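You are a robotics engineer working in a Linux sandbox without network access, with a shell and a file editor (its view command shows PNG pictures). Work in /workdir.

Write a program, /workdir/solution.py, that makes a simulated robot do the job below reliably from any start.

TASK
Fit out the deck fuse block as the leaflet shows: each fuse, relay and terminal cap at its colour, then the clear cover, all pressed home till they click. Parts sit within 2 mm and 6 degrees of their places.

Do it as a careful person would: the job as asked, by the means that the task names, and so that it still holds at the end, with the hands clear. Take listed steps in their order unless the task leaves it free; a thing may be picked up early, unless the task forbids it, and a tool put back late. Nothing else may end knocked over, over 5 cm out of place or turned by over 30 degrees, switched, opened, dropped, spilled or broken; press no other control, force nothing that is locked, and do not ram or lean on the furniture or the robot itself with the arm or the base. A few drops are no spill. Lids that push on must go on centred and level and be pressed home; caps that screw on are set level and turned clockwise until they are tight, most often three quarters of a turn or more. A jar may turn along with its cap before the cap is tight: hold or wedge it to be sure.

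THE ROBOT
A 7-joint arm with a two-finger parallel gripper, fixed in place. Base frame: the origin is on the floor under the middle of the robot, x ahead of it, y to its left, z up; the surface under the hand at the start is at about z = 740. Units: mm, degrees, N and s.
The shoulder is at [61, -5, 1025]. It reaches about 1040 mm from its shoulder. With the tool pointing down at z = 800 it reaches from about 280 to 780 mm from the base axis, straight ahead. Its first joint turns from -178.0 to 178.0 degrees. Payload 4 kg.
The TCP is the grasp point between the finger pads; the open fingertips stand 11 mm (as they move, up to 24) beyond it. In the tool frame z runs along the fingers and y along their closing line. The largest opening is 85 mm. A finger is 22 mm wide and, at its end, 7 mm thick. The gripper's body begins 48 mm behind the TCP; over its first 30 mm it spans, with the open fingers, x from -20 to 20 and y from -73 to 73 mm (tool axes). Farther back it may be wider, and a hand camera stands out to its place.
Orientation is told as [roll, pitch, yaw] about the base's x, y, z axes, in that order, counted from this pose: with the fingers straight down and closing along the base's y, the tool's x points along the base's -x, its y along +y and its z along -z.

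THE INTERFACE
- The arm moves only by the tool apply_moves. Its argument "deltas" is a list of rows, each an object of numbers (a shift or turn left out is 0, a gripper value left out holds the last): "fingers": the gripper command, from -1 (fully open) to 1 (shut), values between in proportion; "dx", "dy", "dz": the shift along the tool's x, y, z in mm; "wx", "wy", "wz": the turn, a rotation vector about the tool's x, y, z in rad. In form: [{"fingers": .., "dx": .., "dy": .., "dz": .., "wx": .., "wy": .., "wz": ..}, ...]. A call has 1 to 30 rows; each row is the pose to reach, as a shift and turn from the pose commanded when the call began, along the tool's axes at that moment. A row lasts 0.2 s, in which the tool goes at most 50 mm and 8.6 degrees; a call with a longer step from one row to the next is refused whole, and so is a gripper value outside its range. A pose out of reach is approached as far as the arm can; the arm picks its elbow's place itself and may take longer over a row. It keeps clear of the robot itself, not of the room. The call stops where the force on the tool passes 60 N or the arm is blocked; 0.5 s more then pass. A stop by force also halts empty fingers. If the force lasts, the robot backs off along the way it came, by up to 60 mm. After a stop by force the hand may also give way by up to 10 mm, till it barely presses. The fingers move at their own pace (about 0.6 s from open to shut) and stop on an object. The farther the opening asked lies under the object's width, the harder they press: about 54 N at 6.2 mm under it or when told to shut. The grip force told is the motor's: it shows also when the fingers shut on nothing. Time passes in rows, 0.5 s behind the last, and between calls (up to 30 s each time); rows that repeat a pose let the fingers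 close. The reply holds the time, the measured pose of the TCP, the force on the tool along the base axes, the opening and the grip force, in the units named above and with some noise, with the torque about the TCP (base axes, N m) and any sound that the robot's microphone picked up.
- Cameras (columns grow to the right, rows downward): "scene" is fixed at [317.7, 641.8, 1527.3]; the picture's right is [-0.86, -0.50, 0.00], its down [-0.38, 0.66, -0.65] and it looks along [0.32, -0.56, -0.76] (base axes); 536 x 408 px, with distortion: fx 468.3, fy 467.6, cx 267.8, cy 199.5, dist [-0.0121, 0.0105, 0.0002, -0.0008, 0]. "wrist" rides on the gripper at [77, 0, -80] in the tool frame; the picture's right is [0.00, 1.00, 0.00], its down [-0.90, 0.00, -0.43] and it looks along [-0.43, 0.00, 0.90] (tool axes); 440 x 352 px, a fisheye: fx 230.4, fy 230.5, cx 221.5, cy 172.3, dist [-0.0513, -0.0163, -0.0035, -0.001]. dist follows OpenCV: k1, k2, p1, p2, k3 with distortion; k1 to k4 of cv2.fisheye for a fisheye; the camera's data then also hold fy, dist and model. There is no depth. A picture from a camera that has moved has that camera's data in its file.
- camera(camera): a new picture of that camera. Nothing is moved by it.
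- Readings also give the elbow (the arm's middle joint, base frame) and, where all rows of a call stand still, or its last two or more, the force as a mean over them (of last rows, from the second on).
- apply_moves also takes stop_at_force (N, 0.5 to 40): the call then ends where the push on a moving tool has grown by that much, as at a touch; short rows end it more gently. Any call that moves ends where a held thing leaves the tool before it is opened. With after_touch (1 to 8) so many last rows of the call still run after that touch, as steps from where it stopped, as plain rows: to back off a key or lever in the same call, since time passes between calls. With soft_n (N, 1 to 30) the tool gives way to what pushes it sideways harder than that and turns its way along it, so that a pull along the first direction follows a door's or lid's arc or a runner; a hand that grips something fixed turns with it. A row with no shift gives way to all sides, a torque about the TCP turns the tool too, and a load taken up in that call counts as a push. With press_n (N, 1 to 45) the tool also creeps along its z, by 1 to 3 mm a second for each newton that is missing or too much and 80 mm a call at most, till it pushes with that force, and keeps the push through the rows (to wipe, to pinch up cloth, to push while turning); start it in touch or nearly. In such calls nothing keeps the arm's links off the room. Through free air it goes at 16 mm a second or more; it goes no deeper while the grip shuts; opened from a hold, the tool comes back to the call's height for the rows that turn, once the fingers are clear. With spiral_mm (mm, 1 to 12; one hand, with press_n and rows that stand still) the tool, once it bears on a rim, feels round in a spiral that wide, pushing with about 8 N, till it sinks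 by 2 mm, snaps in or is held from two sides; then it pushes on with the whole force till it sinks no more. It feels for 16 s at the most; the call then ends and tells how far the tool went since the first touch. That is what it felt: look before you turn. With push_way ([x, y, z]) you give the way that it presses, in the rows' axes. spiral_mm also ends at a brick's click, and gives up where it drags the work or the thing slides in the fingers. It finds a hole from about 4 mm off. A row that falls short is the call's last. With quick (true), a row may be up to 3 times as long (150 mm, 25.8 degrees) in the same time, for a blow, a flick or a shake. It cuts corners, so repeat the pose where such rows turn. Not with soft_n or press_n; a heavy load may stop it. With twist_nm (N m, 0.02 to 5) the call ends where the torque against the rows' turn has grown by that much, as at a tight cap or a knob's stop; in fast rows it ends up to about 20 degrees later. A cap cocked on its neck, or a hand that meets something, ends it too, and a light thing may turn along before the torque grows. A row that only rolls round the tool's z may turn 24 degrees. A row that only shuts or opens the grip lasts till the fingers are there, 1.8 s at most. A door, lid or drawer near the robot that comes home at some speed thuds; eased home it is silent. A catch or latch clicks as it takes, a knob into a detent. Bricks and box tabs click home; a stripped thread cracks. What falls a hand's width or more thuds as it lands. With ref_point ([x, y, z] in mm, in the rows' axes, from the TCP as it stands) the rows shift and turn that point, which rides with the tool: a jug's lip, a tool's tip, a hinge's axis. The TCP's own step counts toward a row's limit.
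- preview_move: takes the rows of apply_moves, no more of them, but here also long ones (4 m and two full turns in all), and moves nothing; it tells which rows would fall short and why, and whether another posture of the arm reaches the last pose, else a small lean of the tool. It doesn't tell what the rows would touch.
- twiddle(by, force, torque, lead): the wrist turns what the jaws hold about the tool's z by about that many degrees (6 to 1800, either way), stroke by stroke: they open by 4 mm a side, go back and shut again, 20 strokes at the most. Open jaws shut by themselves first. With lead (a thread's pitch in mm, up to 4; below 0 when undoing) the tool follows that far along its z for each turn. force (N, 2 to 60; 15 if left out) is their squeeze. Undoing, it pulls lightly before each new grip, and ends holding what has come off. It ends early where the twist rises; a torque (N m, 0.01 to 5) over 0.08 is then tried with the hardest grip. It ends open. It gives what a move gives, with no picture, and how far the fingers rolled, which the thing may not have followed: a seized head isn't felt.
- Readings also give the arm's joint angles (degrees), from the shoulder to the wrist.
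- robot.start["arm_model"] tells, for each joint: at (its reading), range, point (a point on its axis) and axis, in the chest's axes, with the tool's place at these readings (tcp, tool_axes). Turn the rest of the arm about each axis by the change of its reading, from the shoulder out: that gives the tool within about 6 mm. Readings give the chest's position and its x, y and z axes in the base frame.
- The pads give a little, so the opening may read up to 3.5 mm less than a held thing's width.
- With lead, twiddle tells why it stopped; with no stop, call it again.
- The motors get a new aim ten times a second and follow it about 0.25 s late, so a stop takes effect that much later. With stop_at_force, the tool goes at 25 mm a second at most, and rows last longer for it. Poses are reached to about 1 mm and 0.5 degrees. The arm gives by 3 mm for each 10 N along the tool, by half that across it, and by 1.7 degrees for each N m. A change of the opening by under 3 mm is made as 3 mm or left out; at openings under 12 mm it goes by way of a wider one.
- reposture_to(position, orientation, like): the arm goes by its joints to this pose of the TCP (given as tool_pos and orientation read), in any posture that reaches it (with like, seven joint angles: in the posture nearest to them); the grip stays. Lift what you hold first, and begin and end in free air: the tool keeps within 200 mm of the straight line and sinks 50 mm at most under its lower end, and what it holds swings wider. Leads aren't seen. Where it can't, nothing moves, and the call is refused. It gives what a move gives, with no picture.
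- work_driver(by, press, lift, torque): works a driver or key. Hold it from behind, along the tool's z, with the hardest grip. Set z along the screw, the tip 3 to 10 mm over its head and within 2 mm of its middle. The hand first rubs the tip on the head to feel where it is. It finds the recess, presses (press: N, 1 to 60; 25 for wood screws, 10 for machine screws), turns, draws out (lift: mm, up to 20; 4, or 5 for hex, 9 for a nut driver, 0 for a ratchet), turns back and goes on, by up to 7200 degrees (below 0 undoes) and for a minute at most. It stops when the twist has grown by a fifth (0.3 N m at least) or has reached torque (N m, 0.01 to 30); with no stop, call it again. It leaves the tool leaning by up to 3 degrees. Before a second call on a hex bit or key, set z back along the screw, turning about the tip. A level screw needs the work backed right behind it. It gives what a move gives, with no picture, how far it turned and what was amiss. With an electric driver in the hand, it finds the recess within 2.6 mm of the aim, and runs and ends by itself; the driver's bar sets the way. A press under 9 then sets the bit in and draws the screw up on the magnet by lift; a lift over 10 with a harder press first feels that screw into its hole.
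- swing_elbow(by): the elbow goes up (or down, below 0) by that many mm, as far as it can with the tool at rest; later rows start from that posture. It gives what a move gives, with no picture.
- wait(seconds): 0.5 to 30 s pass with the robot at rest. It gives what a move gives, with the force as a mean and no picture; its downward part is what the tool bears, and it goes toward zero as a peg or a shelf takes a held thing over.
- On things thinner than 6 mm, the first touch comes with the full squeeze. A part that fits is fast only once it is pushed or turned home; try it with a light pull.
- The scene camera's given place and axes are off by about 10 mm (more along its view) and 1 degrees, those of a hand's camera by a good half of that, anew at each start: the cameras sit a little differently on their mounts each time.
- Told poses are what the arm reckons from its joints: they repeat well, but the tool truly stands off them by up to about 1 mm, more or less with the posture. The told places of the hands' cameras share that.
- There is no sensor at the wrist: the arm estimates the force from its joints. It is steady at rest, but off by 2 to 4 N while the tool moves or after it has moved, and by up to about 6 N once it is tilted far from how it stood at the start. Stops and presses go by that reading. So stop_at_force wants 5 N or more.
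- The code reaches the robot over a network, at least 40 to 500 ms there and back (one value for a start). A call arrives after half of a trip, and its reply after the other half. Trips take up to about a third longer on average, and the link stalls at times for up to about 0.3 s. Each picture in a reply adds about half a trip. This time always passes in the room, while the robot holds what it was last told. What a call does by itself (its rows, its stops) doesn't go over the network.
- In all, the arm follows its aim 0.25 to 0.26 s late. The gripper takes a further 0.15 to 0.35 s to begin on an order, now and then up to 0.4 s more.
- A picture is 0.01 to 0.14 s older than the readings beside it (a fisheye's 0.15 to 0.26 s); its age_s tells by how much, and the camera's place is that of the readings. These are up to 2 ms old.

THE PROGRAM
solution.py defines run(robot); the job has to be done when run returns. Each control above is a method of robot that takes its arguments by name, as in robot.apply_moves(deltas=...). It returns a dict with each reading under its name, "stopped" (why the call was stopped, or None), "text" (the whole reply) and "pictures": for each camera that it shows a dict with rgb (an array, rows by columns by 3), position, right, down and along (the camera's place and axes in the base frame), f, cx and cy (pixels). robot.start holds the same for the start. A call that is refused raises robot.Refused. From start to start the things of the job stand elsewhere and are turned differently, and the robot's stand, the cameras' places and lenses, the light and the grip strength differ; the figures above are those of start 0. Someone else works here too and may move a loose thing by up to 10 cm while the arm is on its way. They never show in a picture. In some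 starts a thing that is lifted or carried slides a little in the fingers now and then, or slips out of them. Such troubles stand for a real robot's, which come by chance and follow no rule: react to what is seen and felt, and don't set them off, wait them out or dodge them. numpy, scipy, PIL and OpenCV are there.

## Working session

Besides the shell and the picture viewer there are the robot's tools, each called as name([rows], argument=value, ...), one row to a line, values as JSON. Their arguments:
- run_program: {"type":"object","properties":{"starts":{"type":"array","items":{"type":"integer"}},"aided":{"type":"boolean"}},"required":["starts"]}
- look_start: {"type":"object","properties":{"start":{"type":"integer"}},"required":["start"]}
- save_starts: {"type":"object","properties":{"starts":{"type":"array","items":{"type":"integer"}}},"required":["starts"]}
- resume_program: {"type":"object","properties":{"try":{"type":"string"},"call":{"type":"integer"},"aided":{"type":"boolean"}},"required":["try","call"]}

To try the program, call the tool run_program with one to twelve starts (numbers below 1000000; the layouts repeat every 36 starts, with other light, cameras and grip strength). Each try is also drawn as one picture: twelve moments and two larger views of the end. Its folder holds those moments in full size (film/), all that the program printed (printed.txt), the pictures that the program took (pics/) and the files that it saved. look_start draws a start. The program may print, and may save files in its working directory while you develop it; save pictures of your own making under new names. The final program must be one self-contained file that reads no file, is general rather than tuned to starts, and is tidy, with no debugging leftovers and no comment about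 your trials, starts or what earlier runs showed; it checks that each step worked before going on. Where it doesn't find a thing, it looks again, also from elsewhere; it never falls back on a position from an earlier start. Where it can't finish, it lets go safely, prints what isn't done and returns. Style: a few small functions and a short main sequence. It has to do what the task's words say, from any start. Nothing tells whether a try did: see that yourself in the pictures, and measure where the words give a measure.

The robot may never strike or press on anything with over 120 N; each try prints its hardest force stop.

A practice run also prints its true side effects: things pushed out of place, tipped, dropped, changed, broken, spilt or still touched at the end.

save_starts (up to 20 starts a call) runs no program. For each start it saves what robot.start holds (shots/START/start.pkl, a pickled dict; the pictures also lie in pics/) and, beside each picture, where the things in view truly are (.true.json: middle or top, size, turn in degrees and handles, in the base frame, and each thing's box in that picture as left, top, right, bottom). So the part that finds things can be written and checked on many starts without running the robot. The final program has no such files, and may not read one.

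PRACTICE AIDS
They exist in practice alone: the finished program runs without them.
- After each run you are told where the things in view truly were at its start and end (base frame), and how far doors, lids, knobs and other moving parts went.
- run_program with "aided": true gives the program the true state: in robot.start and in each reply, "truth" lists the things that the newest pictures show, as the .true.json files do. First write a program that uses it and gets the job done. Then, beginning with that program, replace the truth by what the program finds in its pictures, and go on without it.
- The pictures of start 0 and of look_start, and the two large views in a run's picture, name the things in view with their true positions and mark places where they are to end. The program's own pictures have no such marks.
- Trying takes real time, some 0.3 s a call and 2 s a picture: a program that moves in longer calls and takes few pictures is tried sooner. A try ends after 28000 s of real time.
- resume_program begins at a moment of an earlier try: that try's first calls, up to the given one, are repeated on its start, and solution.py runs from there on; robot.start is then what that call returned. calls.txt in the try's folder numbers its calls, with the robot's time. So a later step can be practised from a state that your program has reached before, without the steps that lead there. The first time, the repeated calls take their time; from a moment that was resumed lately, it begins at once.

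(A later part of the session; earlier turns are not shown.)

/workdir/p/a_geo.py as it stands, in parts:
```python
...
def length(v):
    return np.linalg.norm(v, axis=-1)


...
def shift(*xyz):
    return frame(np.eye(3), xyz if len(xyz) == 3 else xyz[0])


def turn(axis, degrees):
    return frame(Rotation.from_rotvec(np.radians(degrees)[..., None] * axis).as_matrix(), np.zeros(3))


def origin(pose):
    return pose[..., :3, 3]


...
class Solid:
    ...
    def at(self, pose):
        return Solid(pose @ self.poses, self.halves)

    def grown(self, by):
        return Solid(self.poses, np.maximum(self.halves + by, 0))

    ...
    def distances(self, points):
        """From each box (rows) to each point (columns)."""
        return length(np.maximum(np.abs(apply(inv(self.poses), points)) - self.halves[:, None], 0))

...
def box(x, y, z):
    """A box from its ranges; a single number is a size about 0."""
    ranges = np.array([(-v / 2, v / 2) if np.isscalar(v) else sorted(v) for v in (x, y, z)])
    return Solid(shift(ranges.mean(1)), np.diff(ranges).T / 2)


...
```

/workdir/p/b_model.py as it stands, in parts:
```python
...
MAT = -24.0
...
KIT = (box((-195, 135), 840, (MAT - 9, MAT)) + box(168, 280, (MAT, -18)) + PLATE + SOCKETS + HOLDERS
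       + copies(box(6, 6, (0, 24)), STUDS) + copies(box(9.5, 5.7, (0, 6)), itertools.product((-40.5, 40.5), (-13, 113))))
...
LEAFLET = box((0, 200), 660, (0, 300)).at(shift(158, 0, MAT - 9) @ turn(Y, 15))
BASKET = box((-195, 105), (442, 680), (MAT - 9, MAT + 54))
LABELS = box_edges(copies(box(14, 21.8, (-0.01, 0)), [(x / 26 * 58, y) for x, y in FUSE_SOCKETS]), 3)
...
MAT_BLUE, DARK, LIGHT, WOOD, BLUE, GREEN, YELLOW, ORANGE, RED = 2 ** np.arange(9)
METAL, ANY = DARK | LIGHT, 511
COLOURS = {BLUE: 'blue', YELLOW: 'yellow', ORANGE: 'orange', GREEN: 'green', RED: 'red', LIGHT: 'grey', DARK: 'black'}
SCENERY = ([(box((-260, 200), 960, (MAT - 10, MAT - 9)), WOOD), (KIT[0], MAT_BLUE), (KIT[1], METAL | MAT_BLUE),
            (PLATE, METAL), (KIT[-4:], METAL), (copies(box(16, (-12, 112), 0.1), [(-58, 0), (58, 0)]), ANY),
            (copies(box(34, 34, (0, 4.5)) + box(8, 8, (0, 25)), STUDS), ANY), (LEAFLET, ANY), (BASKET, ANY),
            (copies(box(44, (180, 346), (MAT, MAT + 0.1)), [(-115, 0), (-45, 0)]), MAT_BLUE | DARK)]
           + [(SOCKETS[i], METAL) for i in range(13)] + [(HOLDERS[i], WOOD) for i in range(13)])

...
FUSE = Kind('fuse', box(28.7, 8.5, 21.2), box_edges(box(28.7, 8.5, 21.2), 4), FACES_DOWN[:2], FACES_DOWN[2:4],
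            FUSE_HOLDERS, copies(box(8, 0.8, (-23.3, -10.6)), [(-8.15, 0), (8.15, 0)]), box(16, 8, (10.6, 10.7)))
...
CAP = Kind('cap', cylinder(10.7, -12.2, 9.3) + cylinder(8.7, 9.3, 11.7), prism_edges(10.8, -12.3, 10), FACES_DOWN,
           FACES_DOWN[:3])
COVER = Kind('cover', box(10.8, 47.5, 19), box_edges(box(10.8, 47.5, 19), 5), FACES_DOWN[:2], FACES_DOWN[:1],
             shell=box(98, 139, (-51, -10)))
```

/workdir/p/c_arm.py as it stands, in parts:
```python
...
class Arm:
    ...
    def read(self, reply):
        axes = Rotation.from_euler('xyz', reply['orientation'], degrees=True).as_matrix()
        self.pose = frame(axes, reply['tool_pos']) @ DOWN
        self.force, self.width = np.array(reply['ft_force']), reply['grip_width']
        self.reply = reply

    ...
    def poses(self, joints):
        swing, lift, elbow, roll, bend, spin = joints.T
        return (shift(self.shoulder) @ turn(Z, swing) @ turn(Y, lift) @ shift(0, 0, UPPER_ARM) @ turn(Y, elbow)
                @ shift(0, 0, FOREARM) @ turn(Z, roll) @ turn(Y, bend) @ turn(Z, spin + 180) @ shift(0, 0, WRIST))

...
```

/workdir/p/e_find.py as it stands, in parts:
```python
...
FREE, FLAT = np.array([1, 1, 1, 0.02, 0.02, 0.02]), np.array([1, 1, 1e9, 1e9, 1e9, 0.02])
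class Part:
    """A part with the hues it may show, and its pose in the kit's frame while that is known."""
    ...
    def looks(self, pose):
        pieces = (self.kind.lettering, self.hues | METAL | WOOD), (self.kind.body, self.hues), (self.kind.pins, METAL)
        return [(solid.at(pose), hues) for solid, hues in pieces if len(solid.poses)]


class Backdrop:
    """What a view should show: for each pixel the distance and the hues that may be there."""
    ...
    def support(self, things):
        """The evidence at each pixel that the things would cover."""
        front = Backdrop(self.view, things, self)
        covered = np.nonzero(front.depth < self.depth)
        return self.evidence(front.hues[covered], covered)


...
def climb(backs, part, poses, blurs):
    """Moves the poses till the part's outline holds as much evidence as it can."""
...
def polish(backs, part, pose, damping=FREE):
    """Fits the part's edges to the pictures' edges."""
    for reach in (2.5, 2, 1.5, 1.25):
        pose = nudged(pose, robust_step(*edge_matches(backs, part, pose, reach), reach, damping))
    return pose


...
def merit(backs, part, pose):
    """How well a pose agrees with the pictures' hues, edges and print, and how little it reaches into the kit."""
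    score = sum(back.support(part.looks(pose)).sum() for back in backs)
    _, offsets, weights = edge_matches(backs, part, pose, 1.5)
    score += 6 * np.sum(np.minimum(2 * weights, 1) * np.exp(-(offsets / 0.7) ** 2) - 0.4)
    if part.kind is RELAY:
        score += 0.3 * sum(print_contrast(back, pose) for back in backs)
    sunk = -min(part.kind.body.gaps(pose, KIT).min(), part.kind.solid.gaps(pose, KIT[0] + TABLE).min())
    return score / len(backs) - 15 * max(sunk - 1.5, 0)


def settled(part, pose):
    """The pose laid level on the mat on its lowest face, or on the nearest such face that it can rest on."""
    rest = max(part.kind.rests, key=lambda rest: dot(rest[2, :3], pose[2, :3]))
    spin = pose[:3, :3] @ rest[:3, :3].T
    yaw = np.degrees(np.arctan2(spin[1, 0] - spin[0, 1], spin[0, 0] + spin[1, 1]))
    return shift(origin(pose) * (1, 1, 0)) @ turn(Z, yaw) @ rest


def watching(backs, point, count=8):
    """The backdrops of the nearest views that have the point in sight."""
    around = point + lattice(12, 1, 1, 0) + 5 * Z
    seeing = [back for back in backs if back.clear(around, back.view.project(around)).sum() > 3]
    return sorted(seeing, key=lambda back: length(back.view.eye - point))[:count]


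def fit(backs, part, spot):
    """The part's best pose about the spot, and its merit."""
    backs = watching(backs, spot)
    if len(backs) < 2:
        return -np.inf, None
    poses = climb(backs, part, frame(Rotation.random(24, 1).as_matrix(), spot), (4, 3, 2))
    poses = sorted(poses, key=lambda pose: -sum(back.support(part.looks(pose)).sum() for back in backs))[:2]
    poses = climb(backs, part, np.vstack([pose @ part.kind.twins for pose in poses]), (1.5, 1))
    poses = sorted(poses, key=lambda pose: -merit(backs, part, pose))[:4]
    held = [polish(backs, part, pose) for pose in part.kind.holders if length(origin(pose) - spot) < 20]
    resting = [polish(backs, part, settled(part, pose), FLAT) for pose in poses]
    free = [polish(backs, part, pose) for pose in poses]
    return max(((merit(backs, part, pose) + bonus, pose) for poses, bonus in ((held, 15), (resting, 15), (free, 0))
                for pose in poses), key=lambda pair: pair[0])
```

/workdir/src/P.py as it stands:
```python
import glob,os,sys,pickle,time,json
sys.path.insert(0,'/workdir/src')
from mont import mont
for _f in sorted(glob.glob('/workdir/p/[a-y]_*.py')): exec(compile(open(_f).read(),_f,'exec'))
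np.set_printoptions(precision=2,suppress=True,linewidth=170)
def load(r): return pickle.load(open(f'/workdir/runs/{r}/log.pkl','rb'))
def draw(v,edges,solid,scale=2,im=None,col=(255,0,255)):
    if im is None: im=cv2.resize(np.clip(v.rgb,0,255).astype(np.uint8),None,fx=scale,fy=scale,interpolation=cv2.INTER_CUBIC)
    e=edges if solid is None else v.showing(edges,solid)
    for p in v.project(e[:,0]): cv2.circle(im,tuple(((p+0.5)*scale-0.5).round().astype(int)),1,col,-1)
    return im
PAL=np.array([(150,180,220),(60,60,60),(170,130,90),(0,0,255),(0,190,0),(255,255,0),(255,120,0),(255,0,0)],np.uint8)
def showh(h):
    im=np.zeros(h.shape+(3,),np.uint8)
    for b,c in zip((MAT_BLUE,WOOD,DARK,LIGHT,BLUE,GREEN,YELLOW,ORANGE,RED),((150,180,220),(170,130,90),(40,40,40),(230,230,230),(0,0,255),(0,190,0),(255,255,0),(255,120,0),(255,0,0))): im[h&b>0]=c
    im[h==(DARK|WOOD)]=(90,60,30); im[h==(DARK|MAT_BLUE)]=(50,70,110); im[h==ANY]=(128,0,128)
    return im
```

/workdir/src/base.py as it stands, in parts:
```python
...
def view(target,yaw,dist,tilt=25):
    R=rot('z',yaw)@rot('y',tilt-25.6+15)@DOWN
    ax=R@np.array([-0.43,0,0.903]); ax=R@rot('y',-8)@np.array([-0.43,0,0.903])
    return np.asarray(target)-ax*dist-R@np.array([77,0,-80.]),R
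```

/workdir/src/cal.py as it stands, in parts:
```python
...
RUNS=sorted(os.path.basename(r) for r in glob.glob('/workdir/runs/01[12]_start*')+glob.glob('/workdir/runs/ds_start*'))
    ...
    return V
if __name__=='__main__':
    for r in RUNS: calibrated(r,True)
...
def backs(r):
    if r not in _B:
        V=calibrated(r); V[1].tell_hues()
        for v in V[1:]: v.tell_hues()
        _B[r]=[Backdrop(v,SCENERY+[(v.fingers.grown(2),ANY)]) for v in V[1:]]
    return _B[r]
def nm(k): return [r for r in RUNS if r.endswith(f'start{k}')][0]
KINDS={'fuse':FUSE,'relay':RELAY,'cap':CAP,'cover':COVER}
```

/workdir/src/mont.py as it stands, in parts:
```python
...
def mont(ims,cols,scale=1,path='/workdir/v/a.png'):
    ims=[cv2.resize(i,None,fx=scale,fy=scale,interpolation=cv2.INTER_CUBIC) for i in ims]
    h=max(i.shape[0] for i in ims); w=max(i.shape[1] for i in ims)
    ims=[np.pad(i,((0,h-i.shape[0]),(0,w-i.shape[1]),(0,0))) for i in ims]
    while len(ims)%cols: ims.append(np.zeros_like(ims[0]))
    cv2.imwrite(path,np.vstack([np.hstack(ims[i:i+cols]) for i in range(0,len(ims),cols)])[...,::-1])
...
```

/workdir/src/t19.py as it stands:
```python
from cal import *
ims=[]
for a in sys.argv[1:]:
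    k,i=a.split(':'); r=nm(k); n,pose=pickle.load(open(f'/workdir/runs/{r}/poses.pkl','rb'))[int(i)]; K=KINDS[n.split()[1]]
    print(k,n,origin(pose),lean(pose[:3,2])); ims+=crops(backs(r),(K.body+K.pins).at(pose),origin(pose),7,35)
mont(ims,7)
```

View /workdir/v/a.png

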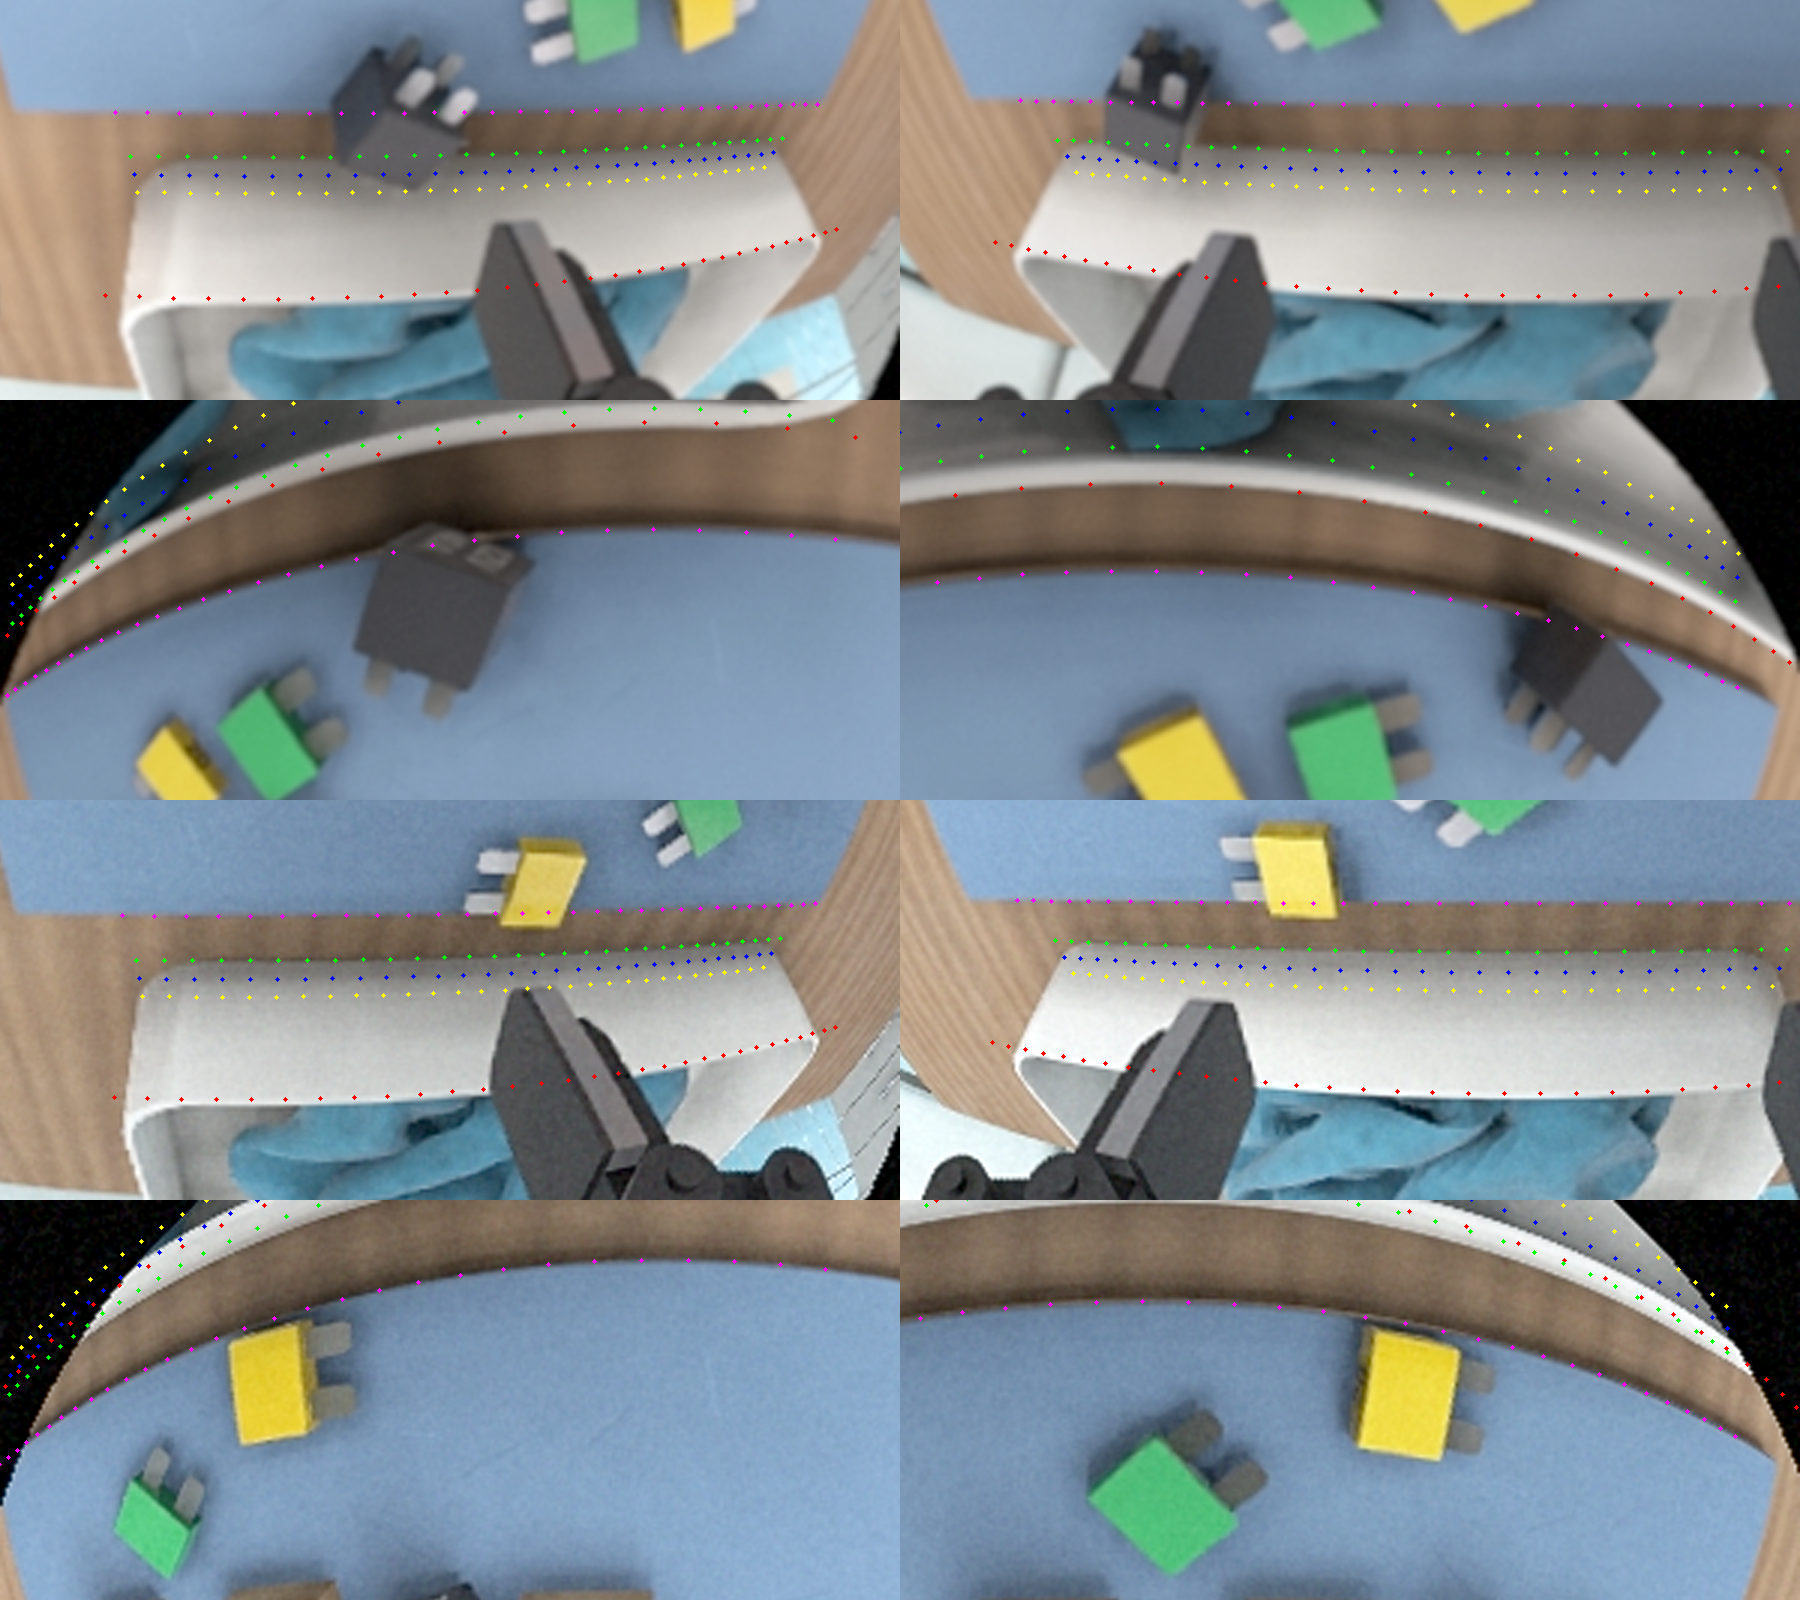

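```bash
cd /workdir; python - <<'E'
s=open('p/b_model.py').read()
s=s.replace("BASKET = box((-195, 105), (442, 680), (MAT - 9, MAT + 54))","BASKET = box((-192, 102), (444, 680), (MAT - 9, MAT + 52))")
s=s.replace("(box((-260, 200), 960, (MAT - 10, MAT - 9)), WOOD)","(box((-260, 160), 900, (MAT - 10, MAT - 9)), WOOD)").replace("(LEAFLET, ANY), ","")
s=s.replace("shell=box(98, 139, (-51, -10))","shell=box(98, 139, (-52.3, -11))")
open('p/b_model.py','w').write(s)
s=open('p/e_find.py').read()
a=s.index("    poses = climb(backs, part, np.vstack(")
s=s[:a]+'''    poses = np.vstack([pose @ part.kind.twins for pose in climb(backs, part, np.array(poses), (1.5, 1))])
    held = [polish(backs, part, pose) for pose in part.kind.holders if length(origin(pose) - spot) < 20]
    resting = [polish(backs, part, settled(part, pose), FLAT) for pose in poses]
    free = [polish(backs, part, pose) for pose in poses]
    return max(((merit(backs, part, pose) + bonus, pose) for poses, bonus in ((held, 20), (resting, 20), (free, 0))
                for pose in poses), key=lambda pair: pair[0])
'''
s=s.replace("    return score / len(backs) - 15","    return score / len(backs) + 30 * (part.kind in (CAP, COVER)) * pose[2, 2] - 15")
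open('p/e_find.py','w').write(s)
E
cd src; export OMP_NUM_THREADS=1; (python t16.py 14 6 0 11 12 16 20 > /tmp/a.txt 2>&1 &  python t16.py 23 29 31 33 34 35 9 >/tmp/b.txt 2>&1; wait); cat /tmp/a.txt /tmp/b.txt
```

```text
   4 blue fuse [-54.09 208.68   0.55] 0.1 err [-0.09 -0.32  0.3 ] 0 [399.] 0.33
011_start14 31.1 [1417, 1346, 1121, 423, 399, 810, 636, 643, 441, 695, 575, 597, 589, 426, 582, 283]
   6 yellow fuse [-125.58  408.68  -18.04] 87.3 err [ 0.82 -0.75  1.67] 90 [593.] 0.12
   14 black cover [  28.69 -288.     28.3 ] 0.0 err [-0.31 -0.    0.8 ] 0 [-409.  387. -908.] 1.0
011_start6 33.5 [1302, 1127, 1109, 661, 434, 640, 592, 648, 484, 619, 698, 631, 441, 459, 387, 267]
012_start0 34.6 [1676, 1323, 1102, 501, 446, 776, 835, 807, 584, 736, 819, 701, 656, 411, 493, 317]
   2 black relay [  12.78 -264.38   20.27] 133.6 err [ -70.9  -467.78   34.2 ] 90 [-101.  -59.  -68.] 0.73
   6 yellow fuse [-86.3  428.65 -22.76] 109.2 err [0.23 0.32 0.3 ] 111 [505.] 0.4
   14 black cover [-118.2  -267.53   28.3 ] 0.0 err [-128.2    -7.53    0.8 ] 0 [-555. -975. -629.] 1.0
012_start11 35.6 [1560, 1222, -59, 504, 443, 671, 504, 512, 471, 854, 624, 668, 649, 387, -555, 258]
012_start12 36.1 [1618, 1274, 1066, 578, 491, 729, 615, 571, 584, 663, 642, 722, 615, 342, 507, 240]
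   8 orange fuse [-44.91 263.09   0.41] 0.2 err [0.08 0.09 0.16] 0 [487.] 0.33
012_start16 31.3 [1360, 1281, 1100, 783, 448, 784, 772, 566, 486, 998, 678, 631, 548, 416, 564, 298]
012_start20 32.2 [1653, 1512, 1365, 592, 530, 878, 661, 760, 592, 939, 638, 843, 620, 422, 571, 405]
   3 blue fuse [-117.01  149.03  -19.45] 90.0 err [-0.39 -0.19  0.55] 90 [627.] 0.64
012_start23 34.1 [1269, 1252, 925, 627, 565, 789, 712, 559, 607, 986, 790, 644, 598, 400, 514, 272]
012_start29 34.4 [1258, 1113, 1094, 716, 428, 802, 726, 602, 511, 909, 740, 678, 595, 383, 509, 322]
   0 grey relay [ 77.06 248.62 -10.05] 90.0 err [ 0.29  0.31 -0.05] 90 [1068.] 1.0
   2 black relay [146.37 177.16 -10.05] 90.0 err [ 2.07 -1.92  4.95] 180 [ 74. -48. -60.] 0.25
012_start31 33.3 [1067, 1173, 74, 685, 441, 753, 536, 510, 433, 610, 601, 641, 628, 376, 448, 297]
012_start33 33.2 [1357, 1310, 1023, 497, 550, 855, 710, 820, 610, 926, 782, 703, 621, 438, 511, 360]
012_start34 33.6 [1530, 1320, 932, 396, 355, 835, 633, 840, 508, 900, 682, 698, 618, 448, 541, 309]
012_start35 32.2 [1596, 1401, 1194, 604, 465, 699, 544, 972, 599, 857, 656, 724, 630, 494, 496, 306]
   3 blue fuse [-153.97  191.85  -19.45] 90.0 err [ 0.8  -0.5   0.55] 90 [549.] 0.3
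012_start9 34.9 [1606, 1272, 1124, 549, 493, 759, 785, 600, 603, 951, 962, 725, 633, 461, 414, 261]
```

```bash
cd /workdir/src; python t19.py 31:2 23:3 11:6; python - <<'E'
from cal import *
r=nm(23); B=backs(r); n,q=pickle.load(open(f'/workdir/runs/{r}/poses.pkl','rb'))[3]; p=Part(FUSE,BLUE)
for b in B:
    e=b.support(p.looks(q))
    if len(e)>50: print(b.view.tag,len(e),(e==-1).mean().round(2),(e==1).mean().round(2))
E
```

```text
31 black relay [146.37 177.16 -10.05] 90.0000000003489
23 blue fuse [-117.01  149.03  -19.45] 89.99999999983567
11 yellow fuse [-86.3  428.65 -22.76] 109.15681255703012
('block', 0, 0, 180, 0, 260, 0, 0) 186 0.12 0.88
('block', 0, 0, 180, -25, 190, 12, 0) 165 0.13 0.87
('block', 0, 40, 90, 25, 180, 0, 0) 138 0.23 0.77
('block', 0, -50, 60, 15, 180, 0, 0) 302 0.22 0.76
('cover', -120, -180, 180, 0, 230, 0, 0) 179 0.64 0.35
('parts', -95, 210, 270, 30, 175, 0, 0) 810 0.07 0.89
('parts', 60, 215, 270, 30, 175, 3, 0) 484 0.09 0.89
('parts', -95, 365, 270, 30, 175, 0, 0) 233 0.07 0.79
('parts', -95, 365, 180, -15, 175, 1, 0) 391 0.06 0.9
('parts', -95, 210, 180, -15, 175, 6, 0) 1129 0.03 0.95
('parts', -95, 210, 90, 30, 175, 0, 0) 1547 0.03 0.95
('parts', 60, 215, 90, 30, 175, 3, 0) 195 0.16 0.84
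('parts', -30, 290, 180, 0, 290, 0, 0) 370 0.07 0.89
```

View /workdir/v/a.png

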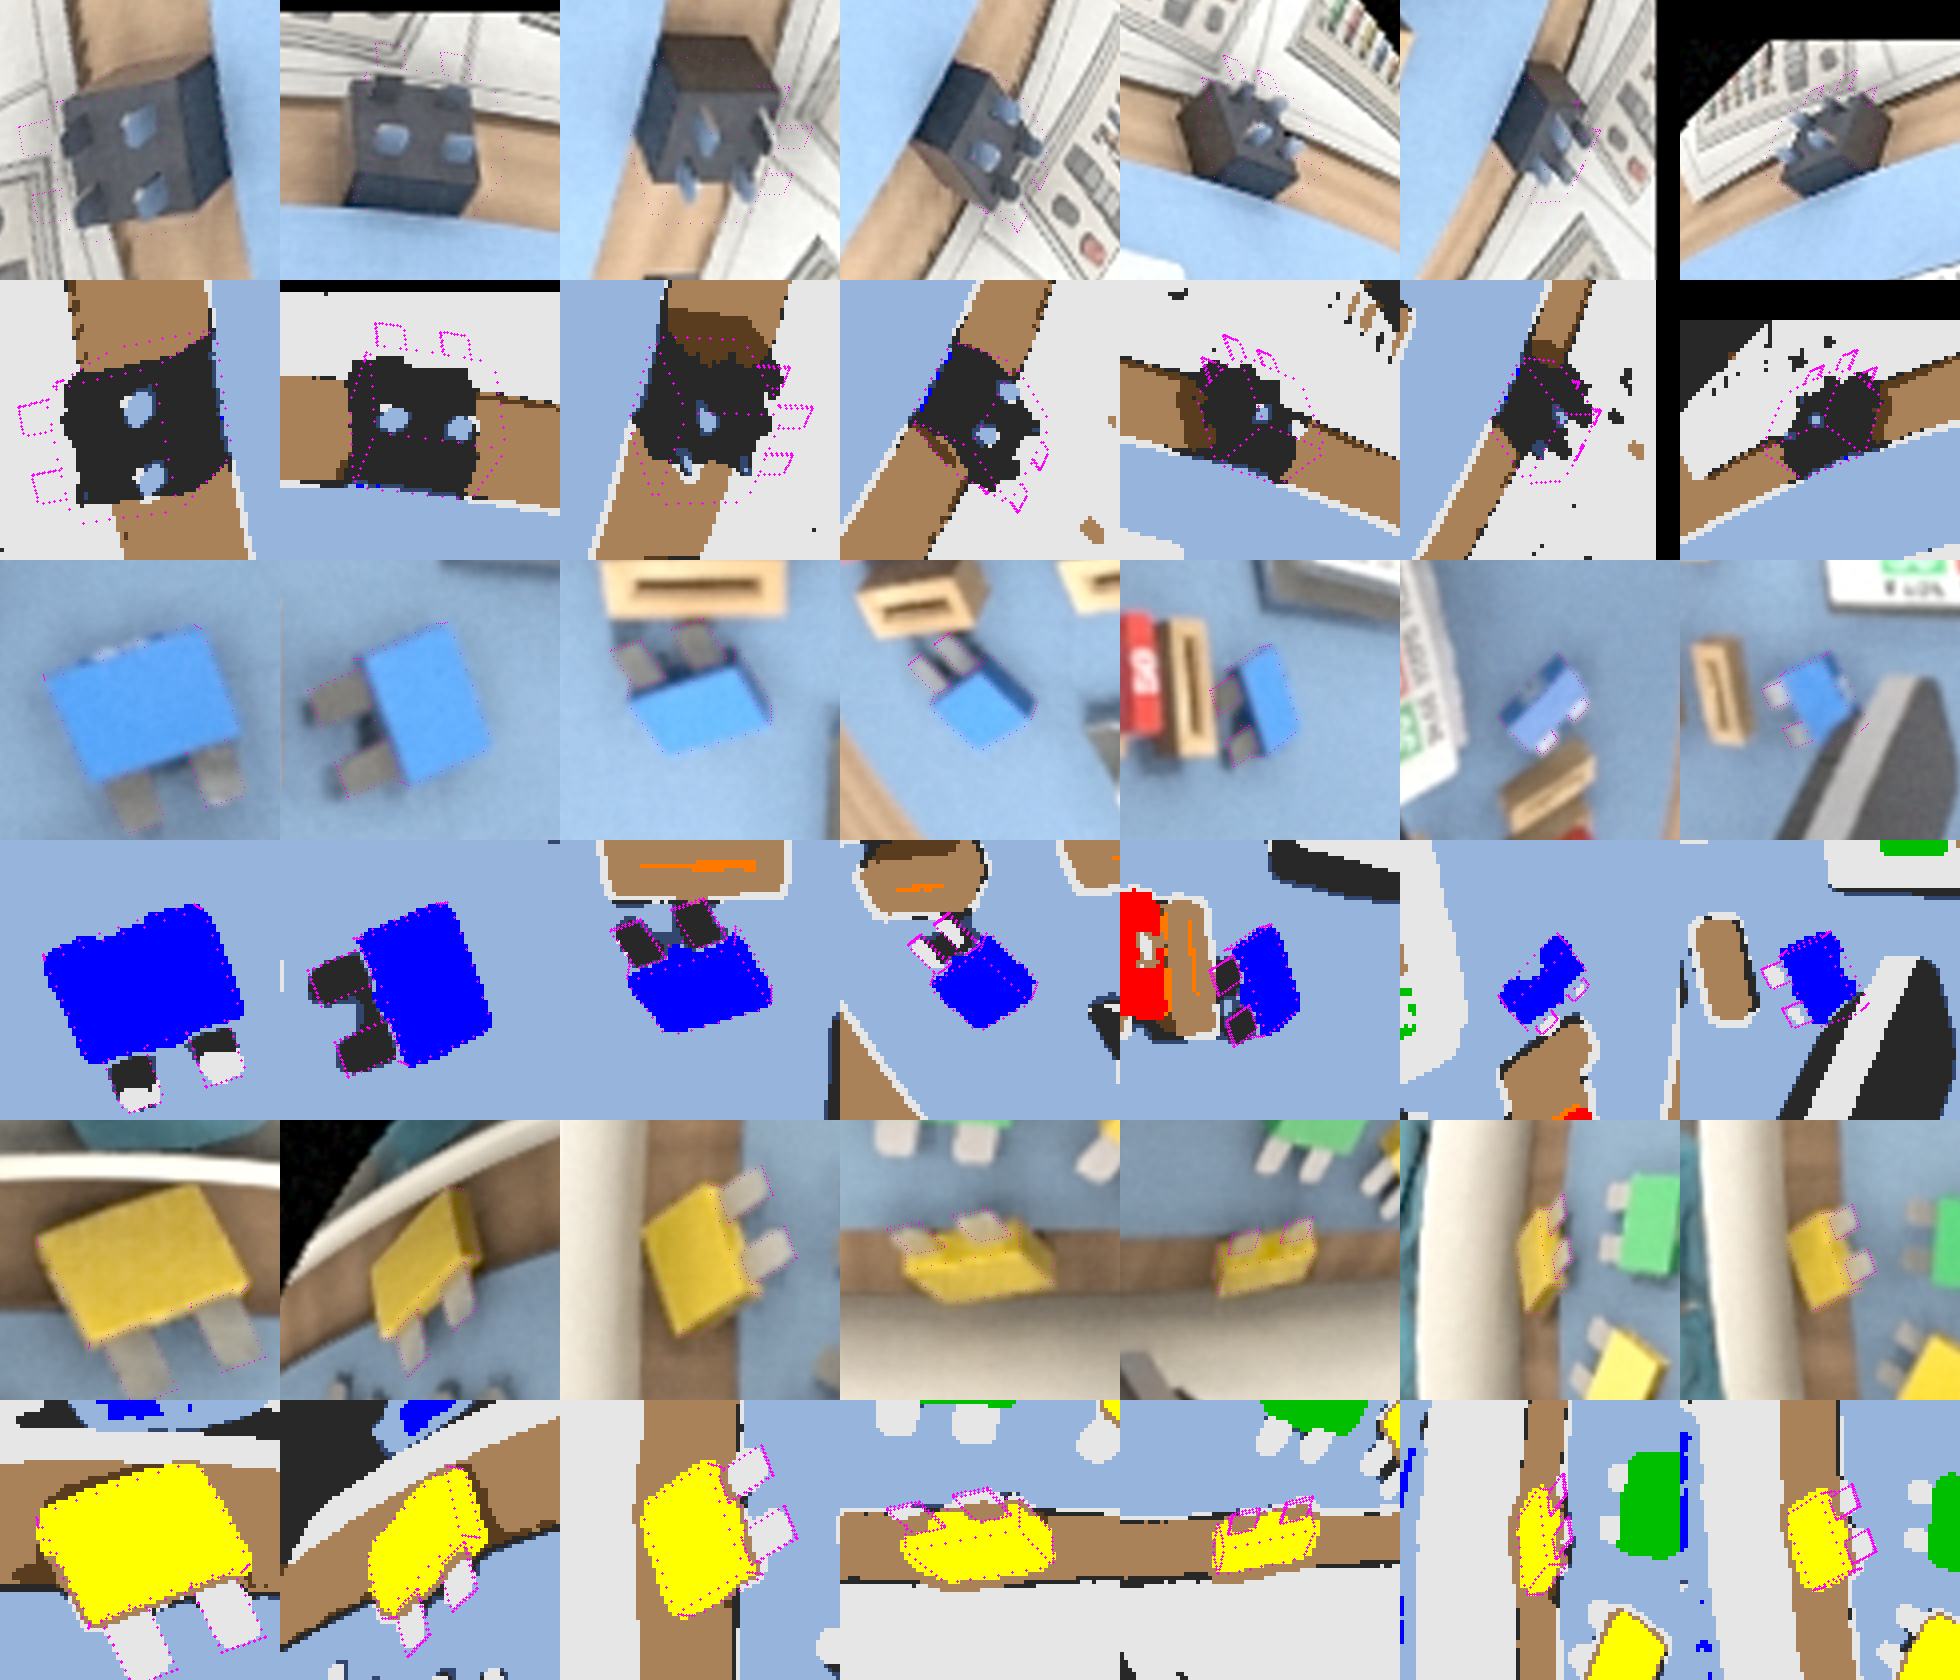

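```bash
cd /workdir; python - <<'E'
s=open('p/b_model.py').read()
s=s.replace("(BASKET, ANY),\n","(BASKET, ANY),\n            (box((160, 500), 900, (MAT - 10, MAT - 9)), WOOD | LIGHT), (box((-175, 90), (443, 444), (MAT, MAT + 50)), LIGHT),\n")
open('p/b_model.py','w').write(s)
s=open('p/e_find.py').read()
s=s.replace('''    """The pose laid level on the mat on its lowest face, or on the nearest such face that it can rest on."""''','''    """The nearest pose in which the part rests flat on the mat or the table."""''')
s=s.replace("    return shift(origin(pose) * (1, 1, 0)) @ turn(Z, yaw) @ rest\n","    beside = KIT[0].distances(origin(pose)[None] * (1, 1, 0) + MAT * Z)[0, 0] > 0\n    return shift(*origin(pose)[:2], -9 * beside) @ turn(Z, yaw) @ rest\n")
s+='''

def with_parts(backs, parts):
    things = [piece for part in parts if part.pose is not None for piece in part.looks(part.pose)]
    return [Backdrop(back.view, things, back) for back in backs]


def doubt(backs, part, pose):
    """The greatest share of the part's pixels that one of the views speaks against."""
    return max(np.sum(back.support(part.looks(pose)) < -0.5) / (len(back.support(part.looks(pose))) + 200) for back in backs)
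'''
open('p/e_find.py','w').write(s)
E
cd src; python t16.py 31; cat > t22.py <<'E'
from cal import *
CN={v:k for k,v in COLOURS.items()}
def loadparts(r):
    P=[]
    for n,q in pickle.load(open(f'/workdir/runs/{r}/poses.pkl','rb')):
        p=Part(KINDS[n.split()[1]],CN[n.split()[0]]); p.pose=q; P.append(p)
    return P
if __name__=='__main__':
  ims=[]
  for r in RUNS:
    if r.split('start')[1] in('6','11','31'): continue
    B=backs(r); P=loadparts(r); D=[]
    for p in P:
        W=with_parts(watching(B,origin(p.pose)),[q for q in P if q is not p]); D.append(doubt(W,p,p.pose))
    S=[]
    for b in with_parts(B,P):
        b=Backdrop(b.view,[(COVER.solid.grown(2).at(P[14].pose),ANY)],b)
        m=(b.view.hues&b.hues==0)&(b.hues!=WOOD|LIGHT)
        d=cv2.distanceTransform(m.astype(np.uint8),cv2.DIST_L2,3)*b.depth/230*(b.depth<300)
        S.append(d.max())
        if d.max()>3.5:
            c=np.unravel_index(d.argmax(),d.shape); im=b.view.rgb.astype(np.uint8); h=showh(b.view.hues); h[~m]=255
            cut=lambda i:cv2.getRectSubPix(i,(60,60),(float(c[1]),float(c[0])))
            ims+=[cut(im),cut(h)]
    print(r,np.round(D,2),np.sort(S)[-4:])
  mont(ims[:96],12,2.5)
E
python t22.py
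```

```text
   0 grey relay [ 77.07 248.61 -10.05] 90.0 err [ 0.29  0.31 -0.05] 90 [1067.] 1.0
012_start31 34.5 [1067, 1172, 621, 685, 441, 753, 536, 510, 433, 610, 601, 641, 628, 376, 448, 297]
011_start14 [0.02 0.06 0.07 0.12 0.24 0.04 0.06 0.03 0.06 0.03 0.1  0.04 0.02 0.   0.18 0.08] [3.04 3.18 3.33 3.69]
012_start0 [0.02 0.04 0.06 0.11 0.2  0.03 0.01 0.01 0.03 0.07 0.04 0.04 0.02 0.   0.13 0.05] [3.39 3.5  3.79 4.1 ]
012_start12 [0.01 0.06 0.07 0.13 0.14 0.04 0.04 0.04 0.05 0.06 0.05 0.04 0.02 0.01 0.17 0.09] [3.17 3.24 3.54 3.84]
012_start16 [0.04 0.06 0.05 0.09 0.16 0.05 0.03 0.03 0.22 0.03 0.04 0.03 0.04 0.   0.12 0.07] [2.95 2.99 3.33 3.68]
012_start20 [0.02 0.05 0.05 0.12 0.14 0.03 0.03 0.02 0.04 0.03 0.07 0.02 0.07 0.   0.12 0.05] [2.92 3.11 3.23 5.64]
012_start23 [0.03 0.05 0.08 0.13 0.1  0.02 0.01 0.07 0.04 0.02 0.02 0.02 0.02 0.02 0.16 0.09] [2.99 3.08 3.22 3.66]
012_start29 [0.03 0.06 0.05 0.05 0.12 0.04 0.04 0.04 0.2  0.03 0.04 0.06 0.03 0.   0.16 0.07] [2.91 3.13 3.51 4.96]
012_start33 [0.03 0.04 0.13 0.14 0.12 0.02 0.05 0.02 0.02 0.02 0.03 0.02 0.02 0.01 0.15 0.06] [3.56 4.34 4.6  6.23]
012_start34 [0.03 0.05 0.09 0.15 0.14 0.05 0.03 0.01 0.03 0.02 0.03 0.03 0.03 0.   0.12 0.08] [3.6  3.68 3.71 4.55]
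012_start35 [0.02 0.08 0.06 0.12 0.15 0.01 0.07 0.03 0.02 0.03 0.05 0.02 0.01 0.   0.14 0.1 ] [3.55 3.94 4.2  4.61]
012_start9 [0.03 0.09 0.2  0.2  0.15 0.06 0.03 0.03 0.03 0.04 0.04 0.03 0.02 0.01 0.15 0.09] [4.77 4.84 4.89 5.99]
```

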